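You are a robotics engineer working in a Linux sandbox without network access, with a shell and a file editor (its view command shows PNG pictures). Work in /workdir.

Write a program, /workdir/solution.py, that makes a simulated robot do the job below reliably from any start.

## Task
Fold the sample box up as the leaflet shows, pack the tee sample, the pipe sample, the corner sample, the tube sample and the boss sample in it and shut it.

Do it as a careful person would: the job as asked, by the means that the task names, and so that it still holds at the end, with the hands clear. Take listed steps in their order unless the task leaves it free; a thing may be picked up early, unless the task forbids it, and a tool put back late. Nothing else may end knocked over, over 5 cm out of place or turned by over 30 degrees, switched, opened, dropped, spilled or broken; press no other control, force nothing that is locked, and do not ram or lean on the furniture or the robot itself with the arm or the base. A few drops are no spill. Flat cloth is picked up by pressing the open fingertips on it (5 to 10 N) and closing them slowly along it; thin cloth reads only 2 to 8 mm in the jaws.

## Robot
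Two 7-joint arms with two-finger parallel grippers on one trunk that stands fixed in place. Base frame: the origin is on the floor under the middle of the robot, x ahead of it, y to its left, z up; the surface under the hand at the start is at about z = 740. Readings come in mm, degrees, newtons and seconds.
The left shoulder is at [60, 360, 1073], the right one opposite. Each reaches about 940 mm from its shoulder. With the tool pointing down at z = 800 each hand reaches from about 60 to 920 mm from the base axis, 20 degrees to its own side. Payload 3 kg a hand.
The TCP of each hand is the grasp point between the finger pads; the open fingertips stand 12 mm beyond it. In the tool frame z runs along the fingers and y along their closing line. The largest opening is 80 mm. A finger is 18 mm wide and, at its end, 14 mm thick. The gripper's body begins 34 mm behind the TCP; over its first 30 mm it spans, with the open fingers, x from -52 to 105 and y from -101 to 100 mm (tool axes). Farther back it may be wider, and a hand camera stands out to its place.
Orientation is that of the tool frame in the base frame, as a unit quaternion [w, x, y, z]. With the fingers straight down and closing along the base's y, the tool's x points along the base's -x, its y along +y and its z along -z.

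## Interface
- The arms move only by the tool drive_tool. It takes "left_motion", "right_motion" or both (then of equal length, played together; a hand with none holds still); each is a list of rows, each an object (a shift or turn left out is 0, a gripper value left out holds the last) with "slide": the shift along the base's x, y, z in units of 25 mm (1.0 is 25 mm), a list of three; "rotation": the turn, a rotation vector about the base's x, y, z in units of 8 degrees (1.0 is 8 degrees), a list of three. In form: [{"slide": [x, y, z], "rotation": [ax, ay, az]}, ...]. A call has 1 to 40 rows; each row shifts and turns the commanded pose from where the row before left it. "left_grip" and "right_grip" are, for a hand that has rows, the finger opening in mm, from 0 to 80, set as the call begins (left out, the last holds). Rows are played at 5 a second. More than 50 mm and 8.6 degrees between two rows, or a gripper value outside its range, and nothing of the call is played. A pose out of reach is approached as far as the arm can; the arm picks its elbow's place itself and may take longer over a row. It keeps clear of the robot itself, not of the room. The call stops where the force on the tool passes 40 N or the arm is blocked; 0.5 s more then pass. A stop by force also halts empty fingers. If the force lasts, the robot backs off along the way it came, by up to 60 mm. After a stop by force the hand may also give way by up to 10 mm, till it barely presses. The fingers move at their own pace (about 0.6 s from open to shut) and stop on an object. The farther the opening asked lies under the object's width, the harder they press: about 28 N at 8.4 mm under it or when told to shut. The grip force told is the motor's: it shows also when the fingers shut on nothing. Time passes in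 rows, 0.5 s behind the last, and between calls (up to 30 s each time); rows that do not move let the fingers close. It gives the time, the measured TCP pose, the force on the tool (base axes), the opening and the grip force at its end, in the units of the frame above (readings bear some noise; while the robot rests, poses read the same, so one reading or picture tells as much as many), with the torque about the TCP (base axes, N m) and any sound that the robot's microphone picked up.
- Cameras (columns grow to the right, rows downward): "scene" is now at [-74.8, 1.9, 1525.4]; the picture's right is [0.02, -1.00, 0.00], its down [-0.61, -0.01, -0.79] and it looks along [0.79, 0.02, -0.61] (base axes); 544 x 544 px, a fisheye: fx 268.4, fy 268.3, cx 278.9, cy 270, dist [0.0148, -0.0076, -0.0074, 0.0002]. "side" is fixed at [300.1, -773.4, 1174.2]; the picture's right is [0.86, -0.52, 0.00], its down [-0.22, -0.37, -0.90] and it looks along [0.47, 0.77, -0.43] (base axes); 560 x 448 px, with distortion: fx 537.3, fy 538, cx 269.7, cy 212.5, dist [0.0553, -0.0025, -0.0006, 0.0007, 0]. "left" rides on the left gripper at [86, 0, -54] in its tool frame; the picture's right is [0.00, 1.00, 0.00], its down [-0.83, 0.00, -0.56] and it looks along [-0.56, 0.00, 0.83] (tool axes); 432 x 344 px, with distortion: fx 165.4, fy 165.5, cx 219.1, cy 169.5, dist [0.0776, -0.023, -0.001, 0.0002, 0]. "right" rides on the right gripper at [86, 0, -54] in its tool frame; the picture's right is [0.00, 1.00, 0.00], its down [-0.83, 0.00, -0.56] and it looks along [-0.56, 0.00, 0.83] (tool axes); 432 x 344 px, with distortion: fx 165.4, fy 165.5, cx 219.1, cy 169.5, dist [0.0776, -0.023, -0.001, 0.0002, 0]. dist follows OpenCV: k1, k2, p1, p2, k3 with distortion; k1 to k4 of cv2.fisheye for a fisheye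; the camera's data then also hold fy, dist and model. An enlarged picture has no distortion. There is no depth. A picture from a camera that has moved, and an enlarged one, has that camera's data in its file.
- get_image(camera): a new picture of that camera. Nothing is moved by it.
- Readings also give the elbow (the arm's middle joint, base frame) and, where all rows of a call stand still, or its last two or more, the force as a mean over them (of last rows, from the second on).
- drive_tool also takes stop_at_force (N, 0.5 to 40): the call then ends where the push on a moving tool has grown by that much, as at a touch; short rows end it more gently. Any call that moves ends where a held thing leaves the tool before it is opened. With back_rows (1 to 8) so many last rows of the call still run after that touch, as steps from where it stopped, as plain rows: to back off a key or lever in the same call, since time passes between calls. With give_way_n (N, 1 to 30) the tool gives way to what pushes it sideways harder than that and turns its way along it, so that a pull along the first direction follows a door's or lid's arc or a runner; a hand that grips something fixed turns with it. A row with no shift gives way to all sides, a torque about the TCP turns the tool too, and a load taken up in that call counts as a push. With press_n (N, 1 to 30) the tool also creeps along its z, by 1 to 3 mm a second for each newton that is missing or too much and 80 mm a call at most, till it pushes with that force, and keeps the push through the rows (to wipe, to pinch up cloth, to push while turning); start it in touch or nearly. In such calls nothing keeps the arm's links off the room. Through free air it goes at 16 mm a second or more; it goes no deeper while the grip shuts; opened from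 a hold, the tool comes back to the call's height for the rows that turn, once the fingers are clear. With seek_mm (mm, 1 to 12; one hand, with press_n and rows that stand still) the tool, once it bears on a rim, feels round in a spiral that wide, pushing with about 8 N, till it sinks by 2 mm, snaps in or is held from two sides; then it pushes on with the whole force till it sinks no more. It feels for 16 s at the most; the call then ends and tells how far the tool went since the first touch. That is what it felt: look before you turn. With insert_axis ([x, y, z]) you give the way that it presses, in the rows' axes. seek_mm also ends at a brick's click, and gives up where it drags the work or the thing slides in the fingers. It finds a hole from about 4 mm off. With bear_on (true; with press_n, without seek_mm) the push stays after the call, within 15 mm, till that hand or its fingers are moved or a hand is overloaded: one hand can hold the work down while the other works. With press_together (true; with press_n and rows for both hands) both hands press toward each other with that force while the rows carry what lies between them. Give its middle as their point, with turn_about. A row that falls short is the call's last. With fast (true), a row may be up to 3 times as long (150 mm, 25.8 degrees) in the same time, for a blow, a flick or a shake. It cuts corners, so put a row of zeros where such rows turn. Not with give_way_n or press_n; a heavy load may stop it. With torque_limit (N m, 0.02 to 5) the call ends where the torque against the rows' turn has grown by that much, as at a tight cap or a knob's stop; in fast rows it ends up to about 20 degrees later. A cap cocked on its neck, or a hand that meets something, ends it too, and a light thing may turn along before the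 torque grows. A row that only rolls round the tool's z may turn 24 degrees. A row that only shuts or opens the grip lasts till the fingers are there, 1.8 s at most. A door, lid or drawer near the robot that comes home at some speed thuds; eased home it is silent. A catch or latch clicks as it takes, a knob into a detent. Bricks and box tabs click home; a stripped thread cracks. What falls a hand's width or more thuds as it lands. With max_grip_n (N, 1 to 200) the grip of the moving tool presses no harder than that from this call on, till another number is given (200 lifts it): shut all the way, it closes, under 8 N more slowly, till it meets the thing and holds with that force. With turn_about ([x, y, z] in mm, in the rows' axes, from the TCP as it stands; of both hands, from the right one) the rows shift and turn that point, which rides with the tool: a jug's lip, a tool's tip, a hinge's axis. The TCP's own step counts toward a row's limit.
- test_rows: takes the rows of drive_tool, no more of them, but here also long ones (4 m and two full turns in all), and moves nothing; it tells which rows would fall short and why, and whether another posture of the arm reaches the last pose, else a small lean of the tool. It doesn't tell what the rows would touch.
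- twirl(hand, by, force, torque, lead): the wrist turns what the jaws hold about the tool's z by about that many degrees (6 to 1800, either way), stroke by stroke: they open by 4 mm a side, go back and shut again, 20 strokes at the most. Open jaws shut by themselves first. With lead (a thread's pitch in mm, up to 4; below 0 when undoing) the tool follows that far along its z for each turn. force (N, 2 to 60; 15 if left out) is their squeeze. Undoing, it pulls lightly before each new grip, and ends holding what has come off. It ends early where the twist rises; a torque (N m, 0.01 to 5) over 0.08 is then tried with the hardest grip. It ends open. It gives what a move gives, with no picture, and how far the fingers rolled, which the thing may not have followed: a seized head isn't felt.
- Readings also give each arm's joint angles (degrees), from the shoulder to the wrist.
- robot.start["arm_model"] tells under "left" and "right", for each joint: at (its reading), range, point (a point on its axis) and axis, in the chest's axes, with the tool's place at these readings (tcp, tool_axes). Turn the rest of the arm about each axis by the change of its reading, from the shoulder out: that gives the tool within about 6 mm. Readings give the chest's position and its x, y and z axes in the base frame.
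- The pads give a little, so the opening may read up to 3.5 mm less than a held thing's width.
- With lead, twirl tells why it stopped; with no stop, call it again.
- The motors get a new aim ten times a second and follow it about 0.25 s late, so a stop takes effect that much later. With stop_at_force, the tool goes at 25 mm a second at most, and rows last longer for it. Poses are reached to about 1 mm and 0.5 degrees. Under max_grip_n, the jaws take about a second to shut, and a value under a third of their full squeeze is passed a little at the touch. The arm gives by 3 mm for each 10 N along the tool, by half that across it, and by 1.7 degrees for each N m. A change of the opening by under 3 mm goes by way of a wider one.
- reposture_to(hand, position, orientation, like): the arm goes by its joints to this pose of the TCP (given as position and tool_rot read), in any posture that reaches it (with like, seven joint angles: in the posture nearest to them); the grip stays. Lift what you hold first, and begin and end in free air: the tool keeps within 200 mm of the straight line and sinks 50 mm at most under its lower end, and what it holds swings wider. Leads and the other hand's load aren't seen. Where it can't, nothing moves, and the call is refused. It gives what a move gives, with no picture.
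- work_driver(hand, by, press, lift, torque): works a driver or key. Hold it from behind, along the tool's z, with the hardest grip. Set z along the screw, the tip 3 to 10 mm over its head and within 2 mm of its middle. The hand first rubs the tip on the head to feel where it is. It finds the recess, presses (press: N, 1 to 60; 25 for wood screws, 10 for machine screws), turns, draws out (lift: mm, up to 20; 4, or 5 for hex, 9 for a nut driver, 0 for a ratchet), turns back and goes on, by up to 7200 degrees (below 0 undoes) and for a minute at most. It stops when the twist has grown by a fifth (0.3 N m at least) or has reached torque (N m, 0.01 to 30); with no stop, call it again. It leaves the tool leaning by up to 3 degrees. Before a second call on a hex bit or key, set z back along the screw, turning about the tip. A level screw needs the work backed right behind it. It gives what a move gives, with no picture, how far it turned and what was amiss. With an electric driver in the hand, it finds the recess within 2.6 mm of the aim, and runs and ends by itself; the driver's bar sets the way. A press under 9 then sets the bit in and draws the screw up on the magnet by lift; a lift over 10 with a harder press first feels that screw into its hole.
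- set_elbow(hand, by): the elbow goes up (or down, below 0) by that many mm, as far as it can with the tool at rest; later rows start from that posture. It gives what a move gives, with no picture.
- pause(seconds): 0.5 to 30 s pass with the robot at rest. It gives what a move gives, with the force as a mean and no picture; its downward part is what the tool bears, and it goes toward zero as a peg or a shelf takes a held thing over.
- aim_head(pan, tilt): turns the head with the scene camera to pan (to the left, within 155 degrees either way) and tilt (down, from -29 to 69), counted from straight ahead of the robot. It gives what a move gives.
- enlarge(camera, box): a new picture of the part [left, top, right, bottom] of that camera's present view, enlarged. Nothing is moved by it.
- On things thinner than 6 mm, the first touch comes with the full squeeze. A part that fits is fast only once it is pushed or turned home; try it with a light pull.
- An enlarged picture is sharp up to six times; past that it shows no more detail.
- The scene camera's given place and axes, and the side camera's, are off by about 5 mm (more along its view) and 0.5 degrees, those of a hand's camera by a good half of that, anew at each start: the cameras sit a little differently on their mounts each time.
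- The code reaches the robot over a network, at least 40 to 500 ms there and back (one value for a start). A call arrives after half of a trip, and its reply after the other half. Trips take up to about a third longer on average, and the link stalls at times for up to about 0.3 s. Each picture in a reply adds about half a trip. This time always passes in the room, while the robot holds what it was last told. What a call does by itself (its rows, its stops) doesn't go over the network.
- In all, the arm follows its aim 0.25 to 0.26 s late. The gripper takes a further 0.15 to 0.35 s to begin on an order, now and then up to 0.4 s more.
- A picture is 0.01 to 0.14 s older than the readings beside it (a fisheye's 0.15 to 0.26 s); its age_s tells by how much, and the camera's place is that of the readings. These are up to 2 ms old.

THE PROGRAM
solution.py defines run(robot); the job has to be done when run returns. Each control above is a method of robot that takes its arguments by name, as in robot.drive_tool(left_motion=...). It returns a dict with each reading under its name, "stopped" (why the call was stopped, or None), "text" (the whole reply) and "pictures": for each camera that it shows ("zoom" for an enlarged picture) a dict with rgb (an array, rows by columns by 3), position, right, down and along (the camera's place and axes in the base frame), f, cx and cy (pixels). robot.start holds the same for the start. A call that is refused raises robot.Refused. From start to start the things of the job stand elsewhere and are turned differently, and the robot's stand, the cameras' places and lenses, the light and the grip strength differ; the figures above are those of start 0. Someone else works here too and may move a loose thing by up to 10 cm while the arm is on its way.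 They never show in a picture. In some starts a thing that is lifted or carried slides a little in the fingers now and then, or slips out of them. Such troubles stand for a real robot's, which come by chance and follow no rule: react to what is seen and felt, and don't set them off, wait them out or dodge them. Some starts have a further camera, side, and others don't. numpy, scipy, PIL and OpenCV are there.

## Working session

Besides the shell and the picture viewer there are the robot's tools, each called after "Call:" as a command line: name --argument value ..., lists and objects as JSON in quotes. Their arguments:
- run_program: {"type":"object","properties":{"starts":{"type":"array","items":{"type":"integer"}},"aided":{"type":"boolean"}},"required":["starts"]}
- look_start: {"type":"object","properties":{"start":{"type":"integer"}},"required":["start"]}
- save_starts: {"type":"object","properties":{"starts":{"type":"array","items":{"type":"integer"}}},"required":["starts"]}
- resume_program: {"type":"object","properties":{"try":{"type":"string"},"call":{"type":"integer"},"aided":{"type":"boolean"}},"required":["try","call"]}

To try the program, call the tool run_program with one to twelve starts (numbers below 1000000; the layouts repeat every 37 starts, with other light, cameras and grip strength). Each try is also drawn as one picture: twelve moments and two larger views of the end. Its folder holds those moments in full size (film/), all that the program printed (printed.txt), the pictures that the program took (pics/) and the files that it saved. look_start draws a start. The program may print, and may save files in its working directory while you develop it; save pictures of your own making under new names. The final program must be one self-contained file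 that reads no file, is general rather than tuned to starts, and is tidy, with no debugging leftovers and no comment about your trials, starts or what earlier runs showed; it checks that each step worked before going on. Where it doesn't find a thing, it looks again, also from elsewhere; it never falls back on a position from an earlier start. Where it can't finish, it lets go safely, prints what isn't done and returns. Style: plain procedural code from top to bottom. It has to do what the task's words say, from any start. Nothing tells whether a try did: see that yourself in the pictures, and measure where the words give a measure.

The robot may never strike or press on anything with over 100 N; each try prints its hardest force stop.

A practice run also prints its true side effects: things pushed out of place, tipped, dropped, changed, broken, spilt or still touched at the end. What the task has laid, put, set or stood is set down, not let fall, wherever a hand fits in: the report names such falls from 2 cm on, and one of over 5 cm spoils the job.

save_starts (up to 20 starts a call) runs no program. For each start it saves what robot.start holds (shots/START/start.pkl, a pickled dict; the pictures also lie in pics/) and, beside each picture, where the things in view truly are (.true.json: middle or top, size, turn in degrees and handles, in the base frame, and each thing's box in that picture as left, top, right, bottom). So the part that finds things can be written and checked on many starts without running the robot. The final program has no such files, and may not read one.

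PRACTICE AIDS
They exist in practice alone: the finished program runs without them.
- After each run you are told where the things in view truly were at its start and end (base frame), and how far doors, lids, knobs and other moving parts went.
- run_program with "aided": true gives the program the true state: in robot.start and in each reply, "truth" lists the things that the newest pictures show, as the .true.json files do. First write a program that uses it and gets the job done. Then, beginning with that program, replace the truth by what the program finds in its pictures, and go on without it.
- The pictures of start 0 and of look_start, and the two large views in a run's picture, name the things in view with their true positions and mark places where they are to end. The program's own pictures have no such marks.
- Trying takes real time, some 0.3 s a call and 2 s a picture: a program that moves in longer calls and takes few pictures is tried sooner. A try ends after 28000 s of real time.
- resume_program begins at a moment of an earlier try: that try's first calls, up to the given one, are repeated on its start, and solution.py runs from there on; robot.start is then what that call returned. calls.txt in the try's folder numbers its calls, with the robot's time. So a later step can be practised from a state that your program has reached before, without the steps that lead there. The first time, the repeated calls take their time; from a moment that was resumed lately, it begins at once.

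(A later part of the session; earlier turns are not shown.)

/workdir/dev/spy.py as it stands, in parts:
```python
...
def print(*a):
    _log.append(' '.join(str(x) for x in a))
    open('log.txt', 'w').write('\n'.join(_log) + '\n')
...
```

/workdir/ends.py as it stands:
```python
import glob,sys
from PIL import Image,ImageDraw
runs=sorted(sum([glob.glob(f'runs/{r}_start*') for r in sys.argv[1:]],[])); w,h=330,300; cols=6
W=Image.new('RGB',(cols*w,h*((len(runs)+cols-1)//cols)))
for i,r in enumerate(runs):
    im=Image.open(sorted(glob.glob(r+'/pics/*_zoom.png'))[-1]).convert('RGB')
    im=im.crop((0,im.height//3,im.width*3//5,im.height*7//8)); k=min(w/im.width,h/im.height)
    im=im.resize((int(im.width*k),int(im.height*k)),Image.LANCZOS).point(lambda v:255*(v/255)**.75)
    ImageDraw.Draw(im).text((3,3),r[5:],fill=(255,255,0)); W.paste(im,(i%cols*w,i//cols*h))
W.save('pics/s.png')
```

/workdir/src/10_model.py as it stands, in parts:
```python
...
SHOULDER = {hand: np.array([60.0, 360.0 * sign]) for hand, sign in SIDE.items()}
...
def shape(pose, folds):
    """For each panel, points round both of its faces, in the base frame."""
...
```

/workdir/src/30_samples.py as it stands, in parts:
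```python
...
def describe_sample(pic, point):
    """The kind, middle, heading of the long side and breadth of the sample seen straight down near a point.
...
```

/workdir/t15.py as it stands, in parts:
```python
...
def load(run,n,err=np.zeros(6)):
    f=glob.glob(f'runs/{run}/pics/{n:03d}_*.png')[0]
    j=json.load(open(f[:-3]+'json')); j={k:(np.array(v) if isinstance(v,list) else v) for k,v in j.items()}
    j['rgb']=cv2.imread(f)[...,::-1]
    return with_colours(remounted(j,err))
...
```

Call:
run_program --starts '[101,112,119,121,122,114]' --aided true

```text
start 101: the program ran to its end; ended at 1256 s after 573 calls; force stops 0; side effects: none; picture: runs/079_start101/film.png
truly, at the start (base frame, mm): sample box middle [655.0, -171.0, 741.0], turned -2.0 degrees; tee sample middle [825.0, 211.0, 755.0], turned -133.0 degrees; sample box inside top [655.0, -170.0, 743.0], turned -2.0 degrees; pipe sample middle [540.0, 134.0, 755.0], turned 10.0 degrees; corner sample middle [893.0, 156.0, 755.0], turned -178.0 degrees; tube sample middle [566.0, 206.0, 755.0], turned -105.0 degrees; boss sample middle [671.0, 203.0, 754.0], turned 173.0 degrees; sample box left side middle [538.0, -167.0, 741.0], turned to 0.0 degrees (shut 90.0, open 0.0); sample box back wall middle [659.0, -64.0, 741.0], turned to -0.0 degrees (shut 90.0, open 0.0); sample box left back ear middle [542.0, -61.0, 741.0], turned to 0.0 degrees (shut 90.0, open 0.0); sample box front wall middle [651.0, -279.0, 741.0], turned to -0.0 degrees (shut 90.0, open 0.0); sample box left front ear middle [534.0, -275.0, 741.0], turned to -0.0 degrees (shut 90.0, open 0.0); sample box wall top middle [650.0, -308.0, 741.0], turned to -0.0 degrees (shut 90.0, open 0.0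); sample box right side middle [772.0, -176.0, 741.0], turned to 0.0 degrees (shut 90.0, open 0.0); sample box right back ear middle [776.0, -69.0, 741.0], turned to 0.0 degrees (shut 90.0, open 0.0); sample box lid middle [662.0, 38.0, 741.0], turned to 0.0 degrees (shut 90.0, open 0.0)
truly, at the end (base frame, mm): sample box middle [610.0, 21.0, 741.0], turned -179.0 degrees
truly, parts that move: sample box left side turns from 90 (shut) to 0 (open) degrees: 0 at the start, 0 to 142.4 on the way, 90.2 at the end; sample box back wall turns from 90 (shut) to 0 (open) degrees: -0 at the start, -2.5 to 90.5 on the way, 87.6 at the end; sample box left back ear turns from 90 (shut) to 0 (open) degrees: 0 at the start, -17.1 to 155.7 on the way, 89.5 at the end; sample box front wall turns from 90 (shut) to 0 (open) degrees: -0 at the start, -0.1 to 90.6 on the way, 89.5 at the end; sample box left front ear turns from 90 (shut) to 0 (open) degrees: -0 at the start, -17.1 to 154.9 on the way, 89.6 at the end; sample box wall top turns from 90 (shut) to 0 (open) degrees: -0 at the start, -0.1 to 97.6 on the way, 83.2 at the end; sample box right side turns from 90 (shut) to 0 (open) degrees: 0 at the start, 0 to 141.1 on the way, 89.2 at the end; sample box right back ear turns from 90 (shut) to 0 (open) degrees: 0 at the start, -13.4 to 153.9 on the way, 89.4 at the end

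start 112: the program ran to its end; ended at 1386 s after 591 calls; force stops 0; side effects: none; picture: runs/079_start112/film.png
truly, at the start (base frame, mm): sample box middle [530.0, -255.0, 741.0], turned -150.0 degrees; tee sample middle [543.0, 31.0, 755.0], turned 95.0 degrees; sample box inside top [531.0, -256.0, 743.0], turned -150.0 degrees; pipe sample middle [542.0, 239.0, 755.0], turned -90.0 degrees; corner sample middle [421.0, 83.0, 755.0], turned 9.0 degrees; tube sample middle [744.0, -72.0, 755.0], turned -19.0 degrees; boss sample middle [622.0, 95.0, 754.0], turned 119.0 degrees; sample box back wall middle [583.0, -348.0, 741.0], turned to -0.0 degrees (shut 90.0, open 0.0); sample box right back ear middle [481.0, -406.0, 741.0], turned to 0.0 degrees (shut 90.0, open 0.0); sample box right side middle [428.0, -313.0, 741.0], turned to 0.0 degrees (shut 90.0, open 0.0); sample box left back ear middle [684.0, -290.0, 741.0], turned to 0.0 degrees (shut 90.0, open 0.0); sample box lid middle [634.0, -437.0, 741.0], turned to 0.0 degrees (shut 90.0, open 0.0); sample box left side middle [631.0, -197.0, 741.0], turned to 0.0 degrees (shut 90.0, open 0.0); sample box front wall middle [476.0, -162.0, 741.0], turned to -0.0 degrees (shut 90.0, open 0.0); sample box right lid wing middle [543.0, -492.0, 741.0], turned to 0.0 degrees (shut 90.0, open 0.0); sample box left lid wing middle [728.0, -387.0, 741.0], turned to 0.0 degrees (shut 90.0, open 0.0)
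truly, at the end (base frame, mm): sample box middle [454.0, 20.0, 741.0], turned -180.0 degrees
truly, parts that move: sample box back wall turns from 90 (shut) to 0 (open) degrees: -0 at the start, -0.2 to 90.5 on the way, 87.5 at the end; sample box right back ear turns from 90 (shut) to 0 (open) degrees: 0 at the start, -19 to 154.9 on the way, 89.6 at the end; sample box right side turns from 90 (shut) to 0 (open) degrees: 0 at the start, 0 to 143.1 on the way, 89.2 at the end; sample box left back ear turns from 90 (shut) to 0 (open) degrees: 0 at the start, -18.5 to 154.7 on the way, 89.5 at the end; sample box lid turns from 90 (shut) to 0 (open) degrees: 0 at the start, -1.6 to 92.1 on the way, 92.1 at the end; sample box left side turns from 90 (shut) to 0 (open) degrees: 0 at the start, 0 to 142.9 on the way, 89.8 at the end; sample box front wall turns from 90 (shut) to 0 (open) degrees: -0 at the start, -0.2 to 90.9 on the way, 89.5 at the end; sample box right lid wing turns from 90 (shut) to 0 (open) degrees: 0 at the start, 0 to 159.1 on the way, 91.6 at the end

start 119: the program ran to its end; ended at 1094 s after 519 calls; force stops 0; side effects: none; picture: runs/079_start119/film.png
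truly, at the start (base frame, mm): sample box middle [617.0, -108.0, 741.0], turned -152.0 degrees; tee sample middle [569.0, 293.0, 755.0], turned 105.0 degrees; sample box inside top [617.0, -110.0, 743.0], turned -152.0 degrees; pipe sample middle [870.0, 105.0, 755.0], turned 86.0 degrees; corner sample middle [801.0, 279.0, 755.0], turned 107.0 degrees; tube sample middle [731.0, 193.0, 755.0], turned 90.0 degrees; boss sample middle [598.0, 130.0, 754.0], turned -25.0 degrees; sample box right side middle [513.0, -163.0, 741.0], turned to 0.0 degrees (shut 90.0, open 0.0); sample box right front ear middle [463.0, -68.0, 741.0], turned to -0.0 degrees (shut 90.0, open 0.0); sample box front wall middle [567.0, -13.0, 741.0], turned to -0.0 degrees (shut 90.0, open 0.0); sample box right back ear middle [563.0, -257.0, 741.0], turned to 0.0 degrees (shut 90.0, open 0.0); sample box back wall middle [667.0, -203.0, 741.0], turned to -0.0 degrees (shut 90.0, open 0.0); sample box wall top middle [553.0, 12.0, 741.0], turned to -0.0 degrees (shut 90.0, open 0.0); sample box inner wall middle [540.0, 37.0, 741.0], turned to -0.0 degrees (shut 90.0, open 0.0); sample box left side middle [720.0, -54.0, 741.0], turned to 0.0 degrees (shut 90.0, open 0.0); sample box left front ear middle [670.0, 41.0, 741.0], turned to -0.0 degrees (shut 90.0, open 0.0)
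truly, at the end (base frame, mm): sample box middle [553.0, 21.0, 741.0], turned -179.0 degrees
truly, parts that move: sample box right side turns from 90 (shut) to 0 (open) degrees: 0 at the start, 0 to 139.7 on the way, 89.2 at the end; sample box right front ear turns from 90 (shut) to 0 (open) degrees: -0 at the start, -10.6 to 154.8 on the way, 89.6 at the end; sample box front wall turns from 90 (shut) to 0 (open) degrees: -0 at the start, -0 to 90.7 on the way, 89.5 at the end; sample box right back ear turns from 90 (shut) to 0 (open) degrees: 0 at the start, -10.6 to 155.1 on the way, 89.6 at the end; sample box back wall turns from 90 (shut) to 0 (open) degrees: -0 at the start, -0.6 to 90.5 on the way, 87.5 at the end; sample box wall top turns from 90 (shut) to 0 (open) degrees: -0 at the start, -0.1 to 96.9 on the way, 80 at the end; sample box inner wall turns from 90 (shut) to 0 (open) degrees: -0 at the start, -0 to 109.4 on the way, 99.1 at the end; sample box left side turns from 90 (shut) to 0 (open) degrees: 0 at the start, 0 to 144.2 on the way, 90.1 at the end

start 121: the program ran to its end; ended at 1298 s after 547 calls; force stops 0; side effects: none; picture: runs/079_start121/film.png
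truly, at the start (base frame, mm): sample box middle [580.0, -180.0, 741.0], turned -178.0 degrees; tee sample middle [473.0, 99.0, 755.0], turned 21.0 degrees; sample box inside top [580.0, -182.0, 743.0], turned -178.0 degrees; pipe sample middle [426.0, 270.0, 755.0], turned 73.0 degrees; corner sample middle [703.0, 52.0, 755.0], turned 73.0 degrees; tube sample middle [616.0, 116.0, 755.0], turned -82.0 degrees; boss sample middle [539.0, 154.0, 754.0], turned 12.0 degrees; sample box right side middle [463.0, -185.0, 741.0], turned to 0.0 degrees (shut 90.0, open 0.0); sample box right back ear middle [468.0, -292.0, 741.0], turned to 0.0 degrees (shut 90.0, open 0.0); sample box back wall middle [584.0, -288.0, 741.0], turned to -0.0 degrees (shut 90.0, open 0.0); sample box right front ear middle [458.0, -78.0, 741.0], turned to -0.0 degrees (shut 90.0, open 0.0); sample box front wall middle [575.0, -73.0, 741.0], turned to -0.0 degrees (shut 90.0, open 0.0); sample box right lid wing middle [482.0, -397.0, 741.0], turned to 0.0 degrees (shut 90.0, open 0.0); sample box wall top middle [574.0, -44.0, 741.0], turned to -0.0 degrees (shut 90.0, open 0.0); sample box lid middle [589.0, -390.0, 741.0], turned to 0.0 degrees (shut 90.0, open 0.0); sample box inner wall middle [573.0, -16.0, 741.0], turned to -0.0 degrees (shut 90.0, open 0.0)
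truly, at the end (base frame, mm): sample box middle [454.0, 22.0, 741.0], turned -180.0 degrees
truly, parts that move: sample box right side turns from 90 (shut) to 0 (open) degrees: 0 at the start, 0 to 139.9 on the way, 89.4 at the end; sample box right back ear turns from 90 (shut) to 0 (open) degrees: 0 at the start, -10.9 to 154.3 on the way, 89.6 at the end; sample box back wall turns from 90 (shut) to 0 (open) degrees: -0 at the start, -0.5 to 90.5 on the way, 87.6 at the end; sample box right front ear turns from 90 (shut) to 0 (open) degrees: -0 at the start, -11 to 154 on the way, 89.6 at the end; sample box front wall turns from 90 (shut) to 0 (open) degrees: -0 at the start, -0.1 to 90.9 on the way, 89.5 at the end; sample box right lid wing turns from 90 (shut) to 0 (open) degrees: 0 at the start, 0 to 159 on the way, 91.6 at the end; sample box wall top turns from 90 (shut) to 0 (open) degrees: -0 at the start, -0.1 to 96.9 on the way, 82.4 at the end; sample box lid turns from 90 (shut) to 0 (open) degrees: 0 at the start, -0.9 to 93.1 on the way, 93.1 at the end

start 122: the program ran to its end; ended at 1183 s after 559 calls; force stops 0; side effects: none; picture: runs/079_start122/film.png
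truly, at the start (base frame, mm): sample box middle [663.0, -128.0, 741.0], turned -169.0 degrees; tee sample middle [593.0, 220.0, 755.0], turned 122.0 degrees; sample box inside top [663.0, -129.0, 743.0], turned -169.0 degrees; pipe sample middle [604.0, 100.0, 755.0], turned 138.0 degrees; corner sample middle [726.0, 157.0, 755.0], turned -55.0 degrees; tube sample middle [789.0, 94.0, 755.0], turned 98.0 degrees; boss sample middle [590.0, 329.0, 754.0], turned 9.0 degrees; sample box right side middle [548.0, -150.0, 741.0], turned to 0.0 degrees (shut 90.0, open 0.0); sample box back wall middle [683.0, -233.0, 741.0], turned to -0.0 degrees (shut 90.0, open 0.0); sample box right back ear middle [568.0, -255.0, 741.0], turned to 0.0 degrees (shut 90.0, open 0.0); sample box front wall middle [643.0, -22.0, 741.0], turned to -0.0 degrees (shut 90.0, open 0.0); sample box right front ear middle [528.0, -44.0, 741.0], turned to -0.0 degrees (shut 90.0, open 0.0); sample box left side middle [778.0, -106.0, 741.0], turned to 0.0 degrees (shut 90.0, open 0.0); sample box lid middle [702.0, -333.0, 741.0], turned to 0.0 degrees (shut 90.0, open 0.0); sample box right lid wing middle [598.0, -357.0, 741.0], turned to 0.0 degrees (shut 90.0, open 0.0); sample box wall top middle [637.0, 6.0, 741.0], turned to -0.0 degrees (shut 90.0, open 0.0)
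truly, at the end (base frame, mm): sample box middle [606.0, 21.0, 741.0], turned -179.0 degrees
truly, parts that move: sample box right side turns from 90 (shut) to 0 (open) degrees: 0 at the start, 0 to 142.5 on the way, 89.3 at the end; sample box back wall turns from 90 (shut) to 0 (open) degrees: -0 at the start, -0.9 to 90.5 on the way, 87.5 at the end; sample box right back ear turns from 90 (shut) to 0 (open) degrees: 0 at the start, -17.5 to 154.5 on the way, 89.5 at the end; sample box front wall turns from 90 (shut) to 0 (open) degrees: -0 at the start, -0.1 to 90.7 on the way, 89.5 at the end; sample box right front ear turns from 90 (shut) to 0 (open) degrees: -0 at the start, -17.5 to 155.7 on the way, 89.6 at the end; sample box left side turns from 90 (shut) to 0 (open) degrees: 0 at the start, 0 to 142.4 on the way, 90.1 at the end; sample box lid turns from 90 (shut) to 0 (open) degrees: 0 at the start, -0.8 to 92.7 on the way, 92.7 at the end; sample box right lid wing turns from 90 (shut) to 0 (open) degrees: 0 at the start, 0 to 159.5 on the way, 92.2 at the end

start 114: the program ran to its end; ended at 1213 s after 542 calls; force stops 0; side effects: none; picture: runs/079_start114/film.png
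truly, at the start (base frame, mm): sample box middle [625.0, -304.0, 741.0], turned -179.0 degrees; tee sample middle [511.0, 68.0, 755.0], turned -11.0 degrees; sample box inside top [625.0, -306.0, 743.0], turned -179.0 degrees; pipe sample middle [721.0, 168.0, 755.0], turned -43.0 degrees; corner sample middle [592.0, 18.0, 755.0], turned -5.0 degrees; tube sample middle [435.0, 1.0, 755.0], turned -98.0 degrees; boss sample middle [642.0, 137.0, 754.0], turned -4.0 degrees; sample box right front ear middle [507.0, -199.0, 741.0], turned to -0.0 degrees (shut 90.0, open 0.0); sample box right side middle [508.0, -306.0, 741.0], turned to 0.0 degrees (shut 90.0, open 0.0); sample box front wall middle [624.0, -197.0, 741.0], turned to -0.0 degrees (shut 90.0, open 0.0); sample box wall top middle [623.0, -168.0, 741.0], turned to -0.0 degrees (shut 90.0, open 0.0); sample box inner wall middle [623.0, -140.0, 741.0], turned to -0.0 degrees (shut 90.0, open 0.0); sample box right back ear middle [510.0, -413.0, 741.0], turned to 0.0 degrees (shut 90.0, open 0.0); sample box back wall middle [627.0, -412.0, 741.0], turned to -0.0 degrees (shut 90.0, open 0.0); sample box left front ear middle [741.0, -195.0, 741.0], turned to -0.0 degrees (shut 90.0, open 0.0); sample box left side middle [743.0, -302.0, 741.0], turned to 0.0 degrees (shut 90.0, open 0.0)
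truly, at the end (base frame, mm): sample box middle [503.0, 22.0, 741.0], turned -180.0 degrees
truly, parts that move: sample box right front ear turns from 90 (shut) to 0 (open) degrees: -0 at the start, -21.5 to 155.5 on the way, 89.6 at the end; sample box right side turns from 90 (shut) to 0 (open) degrees: 0 at the start, 0 to 144 on the way, 89.3 at the end; sample box front wall turns from 90 (shut) to 0 (open) degrees: -0 at the start, -0 to 90.6 on the way, 89.5 at the end; sample box wall top turns from 90 (shut) to 0 (open) degrees: -0 at the start, -0.2 to 97.8 on the way, 81.5 at the end; sample box inner wall turns from 90 (shut) to 0 (open) degrees: -0 at the start, -0 to 108.4 on the way, 97.7 at the end; sample box right back ear turns from 90 (shut) to 0 (open) degrees: 0 at the start, -21.5 to 155 on the way, 89.5 at the end; sample box back wall turns from 90 (shut) to 0 (open) degrees: -0 at the start, -1.9 to 90.5 on the way, 87.5 at the end; sample box left front ear turns from 90 (shut) to 0 (open) degrees: -0 at the start, -20.5 to 154.7 on the way, 89.6 at the end
```

```bash
cd /workdir; python3 b2.py 079 | cut -c1-600; for d in runs/079_*; do echo == $d; sed -n '/## folding the back/,$p' $d/log.txt | grep -E ' box |##' | sed -E 's/ +\[[0-9]+\] box \[[^]]*\] err \[[^]]*\]//; s/## ([a-z]+) the ([a-z ]+) call.*/|\2:/' | tr '\n' ';' | cut -c1-520; echo; tail -11 $d/raised.txt | awk '{printf "%s:%s ", substr($2,6), $3}'; echo; grep -E 'w4[345] ' $d/trace.txt | sed -n 3,4p | cut -c1-130; done; python3 ends.py 079
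```

```text
101 fs82 ns82 f58 fw97 nw92 |samples: <fw=90 iw=95 lbe=91 lfe=90 ls=90 rbe=90 rfe=90 rs=89 wt=84 lidz -740.0> <fw=90 iw=95 lbe=91 lfe=90 ls=90 rbe=90 rfe=90 rs=89 wt=84 lidz -740.0> |lid: shut False b=5 shut True b=88 l=90 <The box is folded, packed and shut.> <t=1255>
112 ns83 fs83 f55 fw98 nw93 |room: <making room: the left jaws read 0.0 mm> <[53] row 1 (left): the held thing left the tool> <RETRY> |samples: <fw=90 iw=97 lbe=90 lfe=90 ls=90 rbe=90 rfe=90 rs=89 wt=82 lidz -740.0> <[484] row 7 (left): the held thing left the tool> <RETRY> <fw=90 iw=97 lbe=90 lfe=90 ls=90 rbe=90 rfe=90 rs=89 wt=82 lidz -740.0> |lid: shut False b=5 shut True b=88 l=90 <The box is folded, packed and shut.> <t=1384>
114 ns83 fs83 f57 fw98 nw92 |samples: <fw=90 iw=97 lbe=90 lfe=90 ls=90 rbe=90 rfe=90 rs=89 wt=82 lidz -740.0> <fw=90 iw=97 lbe=90 lfe=90 ls=90 rbe=90 rfe=90 rs=89 wt=82 lidz -740.0> |lid: shut False b=5 shut True b=88 l=90 <The box is folded, packed and shut.> <t=1212>
119 ns81 fs84 f55 fw97 nw92 |samples: <fw=90 iw=99 lbe=90 lfe=90 ls=90 rbe=90 rfe=90 rs=89 wt=80 lidz -740.0> <fw=90 iw=99 lbe=90 lfe=90 ls=90 rbe=90 rfe=90 rs=89 wt=80 lidz -740.0> |lid: shut False b=7 shut True b=90 l=90 <The box is folded, packed and shut.> <t=1093>
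121 ns81 fs83 f55 fw97 nw93 |room: <[61] row 1 (left): the held thing left the tool> <RETRY> |samples: <fw=90 iw=96 lbe=90 lfe=90 ls=90 rbe=90 rfe=90 rs=89 wt=83 lidz -740.0> <fw=90 iw=96 lbe=90 lfe=90 ls=90 rbe=90 rfe=90 rs=89 wt=83 lidz -740.0> |lid: shut False b=7 shut True b=87 l=90 <The box is folded, packed and shut.> <t=1296>
122 ns82 fs82 f58 fw96 nw93 |samples: <fw=90 iw=98 lbe=90 lfe=90 ls=90 rbe=90 rfe=90 rs=89 wt=81 lidz -740.0> <[410] row 12 (left): the held thing left the tool> <RETRY> <[474] row 10 (left): the held thing left the tool> <RETRY> <fw=90 iw=98 lbe=90 lfe=90 ls=90 rbe=90 rfe=90 rs=89 wt=81 lidz -740.0> |lid: shut False b=5 shut True b=87 l=90 <The box is folded, packed and shut.> <t=1182>
== runs/079_start101
|back wall up:; 0.89 b=1/0; 0.88 b=0/-0; 0.86 b=1/1;|flap:; 0.82 b=1/1 f=0/1; 0.83 b=3/2 f=58/58;|far wing:; 0.81 b=3/2 fw=0/0; 0.83 b=4/4 fw=98/97;|near wing:; 0.82 b=4/4 nw=0/0; 0.80 b=5/4 nw=92/92;|samples:; 0.82 b=5/4; 0.81 b=5/4; 0.83 b=5/4; 0.82 b=5/4; 0.83 b=5/4; 0.84 b=5/4; 0.83 b=5/4;|lid:; 0.83 b=5/4;The box is folded, packed and shut.;

0:0.241 3:0.212 6:0.178 9:0.136 12:0.108 15:0.136 18:0.190 21:0.250 24:0.322 27:0.394 30:0.461 
[538] r[  87. -215.   73.] F[ 0. -0.  0.] w44 | llw=90 lf=58 box[ 0. -0. -0.] t0 lidz 26
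[540] r[  87. -215.  170.] F[-0. -0. -0.] w44 | llw=90 lf=58 box[ 0. -0. -0.] t0 lidz -740
== runs/079_start112
|back wall up:; 0.85 b=1/0; 0.83 b=1/-0; 0.81 b=2/2;|flap:; 0.81 b=2/2 f=0/1; 0.80 b=4/3 f=55/55;|far wing:; 0.83 b=4/3 fw=0/0; 0.79 b=5/4 fw=99/98;|near wing:; 0.83 b=5/4 nw=0/0; 0.78 b=5/5 nw=92/93;|samples:; 0.82 b=5/5; 0.83 b=5/5; 0.81 b=5/5; 0.83 b=5/5; 0.80 b=5/5; 0.81 b=5/5; 0.81 b=5/5;|lid:; 0.78 b=5/5;The box is folded, packed and shut.;

0:0.277 3:0.249 6:0.214 9:0.173 12:0.123 15:0.103 18:0.157 21:0.223 24:0.298 27:0.394 30:0.468 
[556] r[  87. -214.   73.] F[-0. -0. -0.] w44 | llw=90 l=2 lf=55 box[ 1.  1. -0.] t0 lidz 30
[558] r[  87. -214.  169.] F[-0.  1. -1.] w44 | llw=90 lf=55 box[ 1.  1. -0.] t0 lidz -740
== runs/079_start114
|back wall up:; 0.85 b=1/-0; 0.86 b=1/-0; 0.84 b=2/1;|flap:; 0.85 b=2/1 f=0/1; 0.82 b=3/2 f=56/57;|far wing:; 0.81 b=3/2 fw=0/0; 0.83 b=4/3 fw=99/98;|near wing:; 0.80 b=4/3 nw=0/0; 0.79 b=5/4 nw=92/92;|samples:; 0.79 b=5/4; 0.80 b=5/4; 0.77 b=5/4; 0.80 b=5/4; 0.80 b=5/4; 0.79 b=5/4;|lid:; 0.79 b=5/4;The box is folded, packed and shut.;

0:0.271 3:0.244 6:0.210 9:0.169 12:0.127 15:0.119 18:0.173 21:0.235 24:0.306 27:0.392 30:0.460 
[507] r[  88. -216.   73.] F[-1.  0.  1.] w45 | llw=90 l=1 lf=56 box[ 0.  0. -0.] t0 lidz 28
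[509] r[  87. -216.  170.] F[-0. -0.  0.] w45 | llw=90 lf=56 box[ 0.  0. -0.] t0 lidz -740
== runs/079_start119
|back wall up:; 0.82 b=1/-0; 0.86 b=0/-0; 0.82 b=2/3;|flap:; 0.82 b=2/3 f=0/1; 0.81 b=5/5 f=53/55;|far wing:; 0.80 b=5/5 fw=0/0; 0.85 b=6/6 fw=97/97;|near wing:; 0.80 b=6/6 nw=0/0; 0.83 b=7/7 nw=92/92;|samples:; 0.81 b=7/7; 0.81 b=7/7; 0.85 b=7/7; 0.80 b=7/7; 0.83 b=7/7; 0.82 b=7/7;|lid:; 0.82 b=7/7;The box is folded, packed and shut.;

0:0.276 3:0.247 6:0.212 9:0.171 12:0.119 15:0.094 18:0.154 21:0.219 24:0.293 27:0.389 30:0.472 
[484] r[  87. -216.   75.] F[-0. -0.  0.] w44 | llw=90 lf=54 box[ 1. -0. -0.] t0 lidz 31
[486] r[  87. -215.  171.] F[0. 0. 0.] w44 | llw=90 lf=54 box[ 1. -0. -0.] t0 lidz -740
== runs/079_start121
|back wall up:; 0.84 b=1/-0; 0.86 b=1/-0; 0.83 b=4/3;|flap:; 0.80 b=4/3 f=0/1; 0.81 b=5/4 f=55/55;|far wing:; 0.78 b=5/4 fw=0/0; 0.79 b=6/5 fw=99/97;|near wing:; 0.79 b=6/5 nw=0/0; 0.83 b=7/6 nw=92/93;|samples:; 0.79 b=7/6; 0.80 b=7/6; 0.82 b=7/6; 0.80 b=7/6; 0.81 b=7/6; 0.78 b=7/6;|lid:; 0.80 b=7/6;The box is folded, packed and shut.;

0:0.323 3:0.296 6:0.264 9:0.222 12:0.175 15:0.121 18:0.136 21:0.203 24:0.278 27:0.369 30:0.447 
[512] r[  86. -215.   73.] F[-0. -0. -0.] w44 | llw=90 l=3 lf=55 box[-0.  0. -0.] t0 lidz 33
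[514] r[  87. -215.  170.] F[-0. -1.  1.] w44 | llw=90 lf=55 box[-0.  0. -0.] t0 lidz -740
== runs/079_start122
|back wall up:; 0.84 b=0/0; 0.86 b=0/-0; 0.85 b=2/2;|flap:; 0.81 b=2/2 f=0/1; 0.78 b=3/3 f=57/58;|far wing:; 0.83 b=3/3 fw=0/0; 0.83 b=4/4 fw=97/96;|near wing:; 0.81 b=4/4 nw=0/0; 0.80 b=5/4 nw=93/93;|samples:; 0.84 b=5/4; 0.84 b=5/4; 0.83 b=5/4; 0.79 b=5/4; 0.80 b=5/4; 0.81 b=5/4; 0.80 b=5/4; 0.83 b=5/4;|lid:; 0.85 b=5/4;The box is folded, packed and shut.;

0:0.292 3:0.264 6:0.229 9:0.189 12:0.139 15:0.101 18:0.138 21:0.206 24:0.283 27:0.359 30:0.431 
[524] r[  87. -214.   73.] F[0. 0. 1.] w44 | llw=90 l=3 lf=58 box[-1.  0. -0.] t0 lidz 31
[526] r[  87. -214.  170.] F[-0.  0.  0.] w44 | llw=90 lf=58 box[-1.  0. -0.] t0 lidz -740
```

View /workdir/pics/s.png

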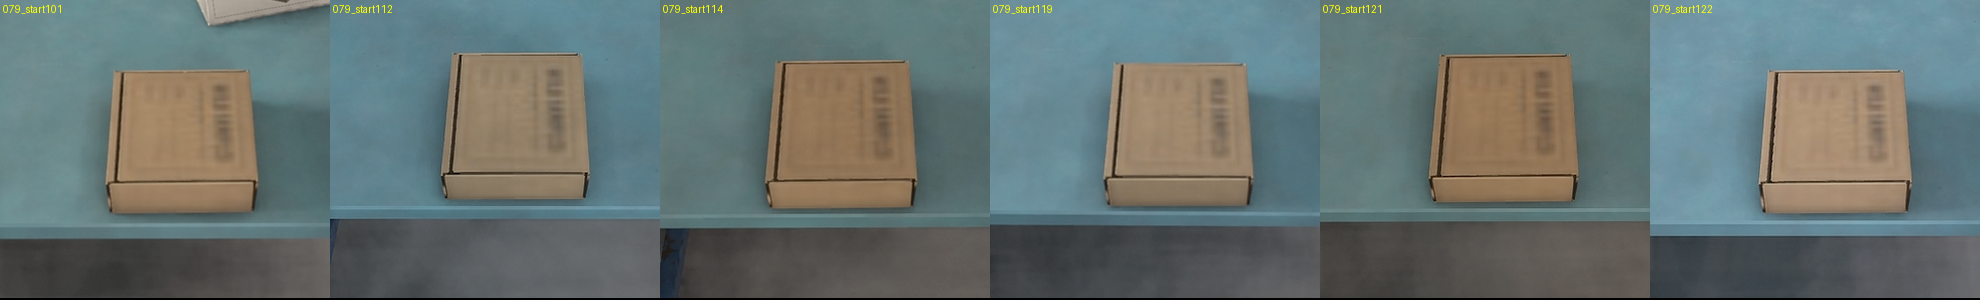

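```bash
cd /workdir && cp -r src old/src_079; ls runs/073_start128 | head -20; cat runs/073_start128/printed.txt; sed -n 1,60p runs/073_start128/calls.txt | cut -c1-150 | head -70; cat t15.py | head -30
```

```text
calls.txt
film
film.png
pics
printed.txt
solution.py
making room: the left jaws read 0.2 mm
making room: stopped in row 5 (left hand): the held thing left the tool; the commanded pose is now the measured one
packing the samples: stopped in row 15 (left hand): the held thing left the tool; the commanded pose is now the measured one
packing the samples: stopped in row 12 (left hand): the held thing left the tool; the commanded pose is now the measured one
packing the samples: the left jaws read 0.1 mm
packing the samples: the left jaws read 0.0 mm
packing the samples: the left jaws read 0.0 mm
packing the samples: a sample is not to be seen
packing the samples: a sample is not to be seen
packing the samples: a sample is not to be seen
packing the samples: the left jaws read 0.0 mm
packing the samples: a sample is not to be seen
Not done: packing the samples, and the steps after it.
1 1.3 s aim_head
2 6.5 s drive_tool
3 6.7 s get_image
4 12.4 s drive_tool
5 12.6 s get_image
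6 15.1 s drive_tool
7 15.3 s get_image
8 18.4 s drive_tool
9 18.6 s get_image
10 21.4 s drive_tool
11 21.7 s get_image
12 26.9 s drive_tool
13 27.1 s get_image
14 30.9 s drive_tool
15 33.2 s reposture_to
16 33.4 s get_image
17 33.8 s enlarge
18 38.9 s drive_tool
19 39.1 s get_image
20 39.5 s enlarge
21 41.4 s drive_tool
22 41.6 s get_image
23 42.0 s enlarge
24 45.2 s drive_tool
25 47.4 s drive_tool
26 49.9 s drive_tool
27 50.8 s drive_tool
28 53.1 s drive_tool
29 58.1 s drive_tool
30 58.3 s get_image
31 58.7 s enlarge
32 62.2 s drive_tool
33 62.4 s get_image
34 66.2 s drive_tool
35 66.4 s get_image
36 66.8 s enlarge
37 68.6 s drive_tool
38 68.8 s get_image
39 69.2 s enlarge
40 71.9 s drive_tool
41 74.2 s drive_tool
42 76.4 s drive_tool
43 78.1 s drive_tool
44 82.0 s drive_tool
45 83.3 s drive_tool
46 84.3 s drive_tool
47 86.3 s drive_tool
48 88.0 s drive_tool
49 90.2 s drive_tool
50 93.5 s drive_tool
51 93.7 s get_image
52 94.1 s enlarge
53 97.7 s drive_tool
54 97.9 s get_image
55 101.4 s drive_tool
56 101.6 s get_image
57 102.0 s enlarge
58 103.9 s drive_tool
59 104.1 s get_image
60 104.5 s enlarge
import glob,json,sys,cv2,numpy as np
np.set_printoptions(precision=3,suppress=True,linewidth=200)
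exec(''.join(open(f).read() for f in sorted(glob.glob('src/*.py'))))
def load(run,n,err=np.zeros(6)):
    f=glob.glob(f'runs/{run}/pics/{n:03d}_*.png')[0]
    j=json.load(open(f[:-3]+'json')); j={k:(np.array(v) if isinstance(v,list) else v) for k,v in j.items()}
    j['rgb']=cv2.imread(f)[...,::-1]
    return with_colours(remounted(j,err))
if __name__=='__main__':
    R='071_start101'
    pics=[load(R,n) for n in (7,9,12,14)]
    pose,_,err,share=fit(pics,np.array([655,-171,178.]),{},calibrate=True); print(pose,err,share)
    pics=[load(R,n,err) for n in (240,243)]
    folds={'near side':85,'far side':85,'near back ear':90,'far back ear':90}
    pose,folds,_,share=fit(pics,np.array([605,-110,0.]),folds,['near side','far side']); print(pose,folds,share)
    for name in ('near front ear','far front ear'):
        print(name,[[round(float(mismatch([p],pose,{**folds,name:a})),4) for a in (-20,0,20,40,90)] for p in pics])
    out=[]
    for p in pics:
        im=p['rgb'].copy(); m=np.dstack([p['card'],p['bench'],p['other']])*200
        for a,c in ((0,(255,255,255)),(90,(255,255,0))):
            s=silhouette(p,pose,{**folds,'near front ear':a}).astype(np.uint8)
        im=cv2.resize(im,None,fx=2,fy=2); m=cv2.resize(m.astype(np.uint8),None,fx=2,fy=2,interpolation=0)
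        s=cv2.resize(silhouette(p,pose,folds).astype(np.uint8),None,fx=2,fy=2,interpolation=0)
        cv2.drawContours(m,cv2.findContours(s,cv2.RETR_LIST,1)[0],-1,(255,255,255),1)
        out.append(np.hstack([im,m]))
    cv2.imwrite('pics/s.png',np.vstack(out)[...,::-1])
```

```bash
cd /workdir && ls runs/073_start128/pics/*.png | sed 's/.*\///' | tr '\n' ' ' | cut -c1-3000; cat sheet.py; cat src/30_samples.py
```

```text
000_left.png 000_right.png 000_scene.png 000_side.png 004_scene.png 007_right.png 009_right.png 012_right.png 014_right.png 017_right.png 021_scene.png 022_zoom.png 025_left.png 026_zoom.png 028_left.png 029_zoom.png 039_scene.png 040_zoom.png 042_left.png 045_left.png 046_zoom.png 048_left.png 049_zoom.png 065_scene.png 066_zoom.png 068_left.png 071_left.png 072_zoom.png 074_left.png 075_zoom.png 086_scene.png 087_zoom.png 089_left.png 092_left.png 093_zoom.png 095_left.png 096_zoom.png 111_scene.png 112_zoom.png 114_left.png 116_left.png 119_left.png 120_zoom.png 122_left.png 123_zoom.png 138_scene.png 139_zoom.png 141_left.png 143_left.png 145_left.png 147_zoom.png 160_scene.png 161_zoom.png 163_left.png 165_left.png 170_right.png 172_right.png 182_right.png 185_right.png 194_right.png 196_right.png 213_right.png 215_right.png 218_right.png 220_right.png 227_right.png 230_right.png 251_right.png 253_right.png 255_right.png 258_right.png 284_right.png 286_right.png 290_right.png 292_right.png 294_right.png 319_right.png 321_right.png 323_right.png 325_right.png 327_right.png 352_right.png 354_right.png 356_right.png 359_right.png 368_right.png 370_right.png 372_scene.png 373_zoom.png 375_left.png 377_left.png 378_zoom.png 380_left.png 381_zoom.png 395_right.png 397_right.png 399_scene.png 400_zoom.png 402_left.png 404_left.png 405_zoom.png 416_right.png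 418_right.png 420_scene.png 421_zoom.png 423_left.png 425_left.png 427_left.png 428_zoom.png 430_left.png 431_zoom.png 442_right.png 444_right.png 447_scene.png 448_zoom.png 450_left.png 452_left.png 453_zoom.png 466_right.png 468_right.png 471_scene.png 472_zoom.png 474_left.png 476_left.png 477_zoom.png 479_left.png 480_zoom.png 488_right.png 490_right.png 492_scene.png 493_zoom.png 495_left.png 497_left.png 499_left.png 500_zoom.png 502_left.png 503_zoom.png 516_right.png 518_right.png 521_scene.png 522_zoom.png 524_left.png 526_left.png 528_left.png 529_zoom.png 542_right.png 544_right.png 546_scene.png 547_zoom.png 549_left.png 551_left.png 552_zoom.png 554_left.png 555_zoom.png 563_right.png 565_right.png 567_scene.png 568_zoom.png 570_left.png 572_left.png 573_zoom.png 575_left.png 576_zoom.png 584_right.png 586_right.png 588_scene.png 589_zoom.png 591_left.png 593_left.png 598_right.png 600_right.png 602_scene.png 603_zoom.png 605_left.png 607_left.png 612_right.png 614_right.png 616_scene.png 617_zoom.png 619_left.png 621_left.png 626_right.png 628_right.png 630_scene.png 631_zoom.png 633_left.png 635_left.png 636_zoom.png 638_left.png 639_zoom.png 648_right.png 650_right.png 652_scene.png 653_zoom.png 655_left.png 657_left.png 662_right.png 664_right.png 
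import sys,glob,os
from PIL import Image,ImageDraw
# sheet.py pattern [cols] [width] [rundir]
d=sys.argv[4] if len(sys.argv)>4 else sorted(glob.glob('/workdir/runs/*'),key=os.path.getmtime)[-1]
fs=[]
for p in sys.argv[1].split(','): fs+=sorted(glob.glob(d+'/'+p))
cols=int(sys.argv[2]) if len(sys.argv)>2 else 3; w=int(sys.argv[3]) if len(sys.argv)>3 else 480
h=int(w*.8); rows=(len(fs)+cols-1)//cols
if not fs: sys.exit()
W=Image.new('RGB',(cols*w,rows*h))
for i,f in enumerate(fs):
    im=Image.open(f).convert('RGB'); k=min(w/im.width,h/im.height); im=im.resize((int(im.width*k),int(im.height*k)),Image.LANCZOS).point(lambda v:255*(v/255)**.75)
    ImageDraw.Draw(im).text((3,3),os.path.basename(f),fill=(255,255,0))
    W.paste(im,((i%cols)*w,(i//cols)*h))
W.save('/workdir/pics/s.png'); print(d,len(fs))


# ---------------------------------------------------------------- seeing the samples

def disc(pixels):
    return cv2.getStructuringElement(cv2.MORPH_ELLIPSE, (pixels, pixels))


def find_samples(pic, xs, ys, pose, folds):
    """The middles of sample-sized things outside the box, the plainest first, on a grid of 2 mm."""
    known = from_above(pic, np.maximum(pic['bench'], silhouette(pic, pose, folds)), xs, ys, 15)
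    large = cv2.morphologyEx((known < 0.5).astype(np.uint8), cv2.MORPH_OPEN, disc(41))
    tray = [(x, y, z) for x in (-95, 95) for y in (-83, 83) for z in (0, 55 * (folds.get('front', 0) > 60))]
    outside = 1 - fill(pic['card'].shape, [project(pic, in_base(pose, tray))])
    small = from_above(pic, pic['other'] * outside, xs, ys, 15) * (1 - cv2.dilate(large, disc(5)))
    score, found = cv2.GaussianBlur(small, (0, 0), 7) * (cv2.blur(known, (61, 61)) > 0.55), []
    while score.max() > 0.4:
        i, j = np.unravel_index(score.argmax(), score.shape)
        found.append(np.array([xs[i], ys[j]]))
        cv2.circle(score, (int(j), int(i)), 24, 0, -1)
    return found


def describe_sample(pic, point):
    """The kind, middle, heading of the long side and breadth of the sample seen straight down near a point.

    The corner's heading is such that its upright leg is on the left.
    """
    steps = np.arange(-60, 60, 0.5)
    r, g, b = from_above(pic, cv2.GaussianBlur(pic['rgb'].astype(np.float32), (0, 0), 1.2),
                         point[0] + steps, point[1] + steps, 5).transpose(2, 0, 1)
    total = r + g + b + 10
    green, card = (g - r) / total, from_above(pic, pic['card'], point[0] + steps, point[1] + steps, 5)
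    card = cv2.dilate(cv2.morphologyEx(card, cv2.MORPH_OPEN, disc(35)), disc(9))
    mask = (green < 0.5 * np.median(green[green > 0.04] if (green > 0.04).any() else 0.1)) & (card < 0.5)
    mask = cv2.morphologyEx(mask.astype(np.uint8), cv2.MORPH_OPEN, disc(5))
    hulls = [cv2.convexHull(c) for c in cv2.findContours(mask, cv2.RETR_EXTERNAL, cv2.CHAIN_APPROX_NONE)[0]]
    hulls = [hull for hull in hulls if 600 < cv2.contourArea(hull) / 4 < 3400]
    if not hulls:
        raise Trouble('no sample lies there')
    hull = min(hulls, key=lambda hull: np.linalg.norm(hull.mean(axis=0) - 120))
    centre, sides, angle = cv2.minAreaRect(hull[..., ::-1].copy())
    heading, breadth = angle + 90 * (sides[1] > sides[0]), min(sides) / 2
    inside = cv2.fillConvexPoly(np.zeros_like(mask), hull, 1) > 0
    r, g, b = (colour / np.median(colour[inside & (mask > 0)]) for colour in (r, g, b))
    stickers = {'tee': np.minimum(r, g) - b, 'corner': b - np.maximum(r, g), 'tube': g - np.maximum(r, b)}
    stickers = {kind: np.argwhere(inside & (excess > 0.15 * np.maximum(g, 1))) for kind, excess in stickers.items()}
    kind = max(stickers, key=lambda kind: len(stickers[kind]))
    if max(sides) < 1.15 * min(sides):
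        kind = 'pipe' if cv2.contourArea(hull) < 0.87 * sides[0] * sides[1] else 'boss'
    elif len(stickers[kind]) < 80:
        kind = 'unknown'
    elif kind == 'corner' and (stickers[kind].mean(axis=0) - centre) @ turn((0, 1), heading) > 0:
        heading += 180
    return kind, point + np.array(centre) / 2 - 60, heading, breadth
```

```bash
cd /workdir && python3 sheet.py 'pics/472_zoom.png,pics/477_zoom.png,pics/480_zoom.png,pics/493_zoom.png,pics/547_zoom.png,pics/552_zoom.png,pics/555_zoom.png,pics/568_zoom.png,pics/573_zoom.png,pics/576_zoom.png,pics/589_zoom.png,pics/639_zoom.png' 4 400 runs/073_start128; cat > t22.py <<'E'
exec(open('t15.py').read().split("if __name__")[0])
R='073_start128'
for a,b in ((477,480),(552,555),(573,576),(636,639)):
    for n in (a,b):
        p=load(R,n); 
        c=np.array(p['position']); h,w=p['rgb'].shape[:2]
        d=p['along']+p['right']*(w/2-p['cx'])/p['f']+p['down']*(h/2-p['cy'])/p['f']; pt=(c+d*(740-c[2])/d[2])[:2]
        try: r=describe_sample(p,pt); print(n,pt.round(),r[0],r[1].round(),round(r[2]),'dist',np.hypot(*(r[1]-SHOULDER['left'])).round())
        except Exception as e: print(n,pt,e)
E
python3 t22.py
```

```text
runs/073_start128 12
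477 [925.  93.] boss [929.  60.] 52 dist 919.0
480 [939.  71.] boss [929.  60.] 52 dist 919.0
552 [925.  93.] boss [928.  60.] 142 dist 919.0
555 [939.  70.] boss [929.  60.] 52 dist 919.0
573 [925.  95.] boss [929.  60.] 142 dist 919.0
576 [938.  71.] boss [929.  60.] 52 dist 919.0
636 [925.  93.] boss [928.  60.] 52 dist 919.0
639 [939.  71.] boss [929.  60.] 52 dist 919.0
```

View /workdir/pics/s.png

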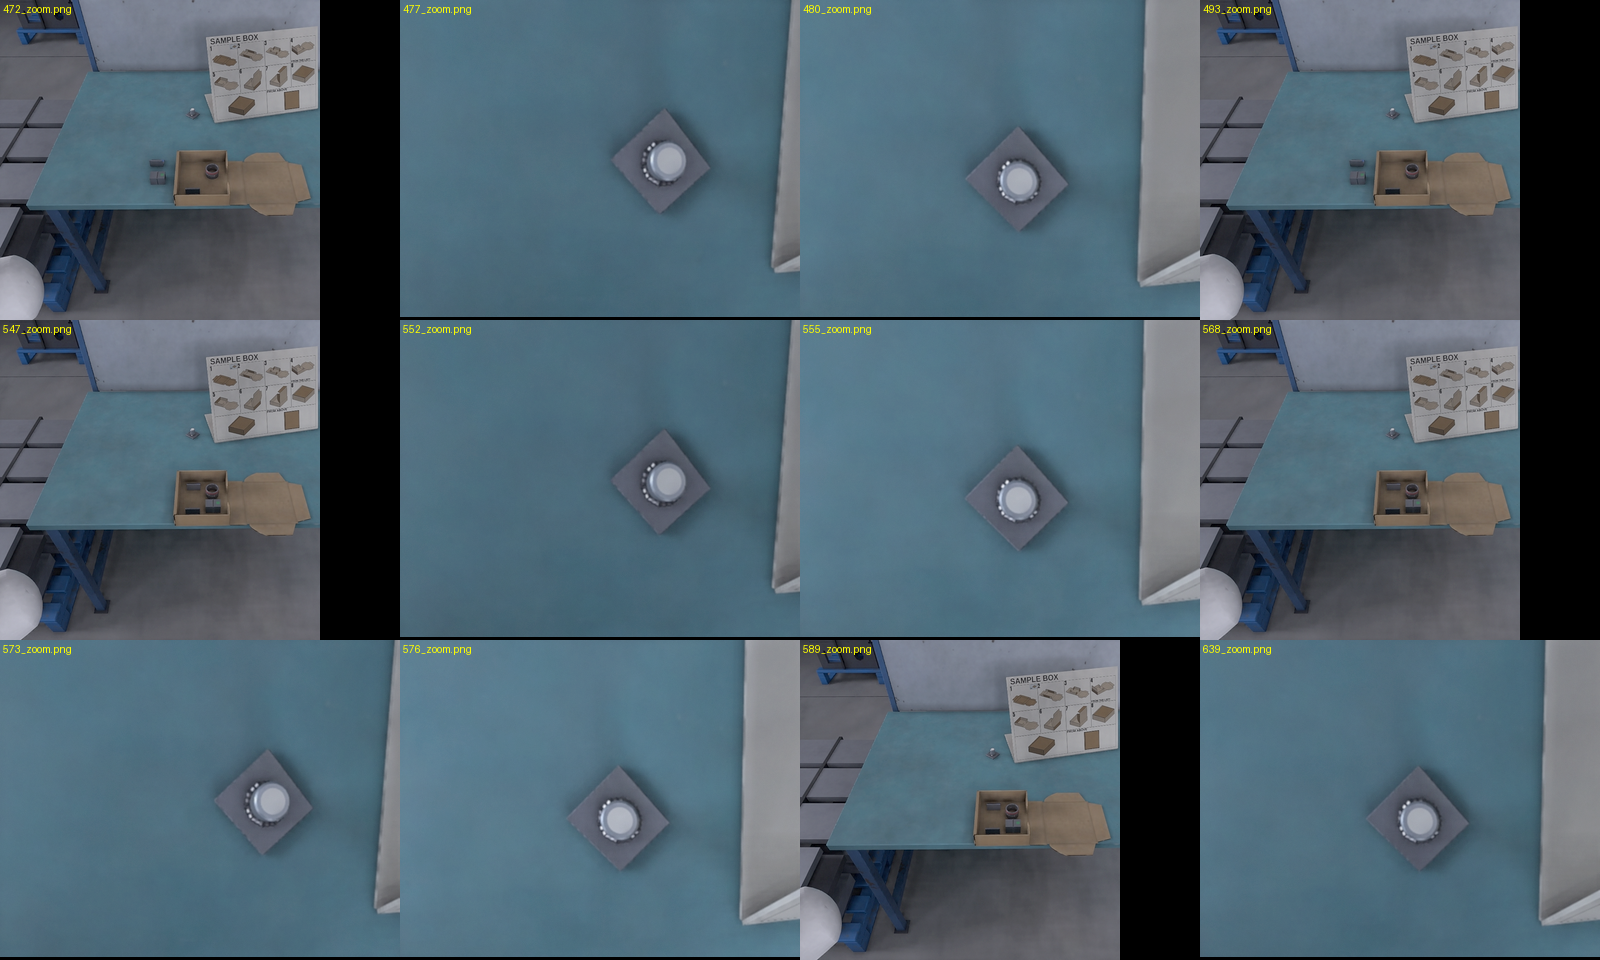

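```bash
cd /workdir && python3 sheet.py 'pics/022_zoom.png,pics/026_zoom.png,pics/029_zoom.png,pics/040_zoom.png' 4 450 runs/073_start128; sed -i 's/for a,b in .*/for a,b in ((26,29),(46,49)):/' t22.py; python3 t22.py; python3 -c "
import pickle,numpy as np
L=pickle.load(open('layouts.pkl','rb'))
print(L[128%37])
d=[max(np.hypot(p[0]-60,p[1]-360) for p in l['samples']) for l in (L.values() if isinstance(L,dict) else L)]
print(np.sort(np.round(d)))"; grep -h "jaws read 0\.[0-9]" runs/07[0-9]*/printed.txt runs/07[0-9]*/log.txt runs/06[3-9]*/log.txt 2>/dev/null | grep -v '!!' | sort | uniq -c
```

```text
runs/073_start128 4
26 [881. 111.] boss [892. 109.] 48 dist 869.0
29 [903. 120.] boss [893. 109.] 138 dist 870.0
46 [766. 226.] tee [773. 227.] 1 dist 725.0
49 [784. 238.] tee [770. 227.] 1 dist 722.0
{'edge': np.float64(502.0), 'samples': array([[773., 227.],
       [550., 197.],
       [566.,  82.],
       [635., 238.],
       [895., 109.]]), 'box': [707.0, -117.0], 'yaw': 172.0}
[565. 653. 666. 672. 686. 688. 696. 711. 713. 720. 721. 724. 736. 738.
 739. 747. 769. 775. 776. 777. 784. 786. 786. 791. 802. 804. 804. 809.
 809. 816. 821. 837. 849. 858. 869. 872. 876.]
      1 creasing the flap: the left jaws read 0.0 mm
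      1 dev: the right jaws read 0.0 mm
      8 making room: the left jaws read 0.0 mm
      2 making room: the left jaws read 0.1 mm
      1 making room: the left jaws read 0.2 mm
      7 packing the samples: the left jaws read 0.0 mm
      5 packing the samples: the left jaws read 0.1 mm
      3 shutting the lid: the left jaws read 0.0 mm
      1 shutting the lid: the left jaws read 0.1 mm
      1 shutting the lid: the left jaws read 0.2 mm
```

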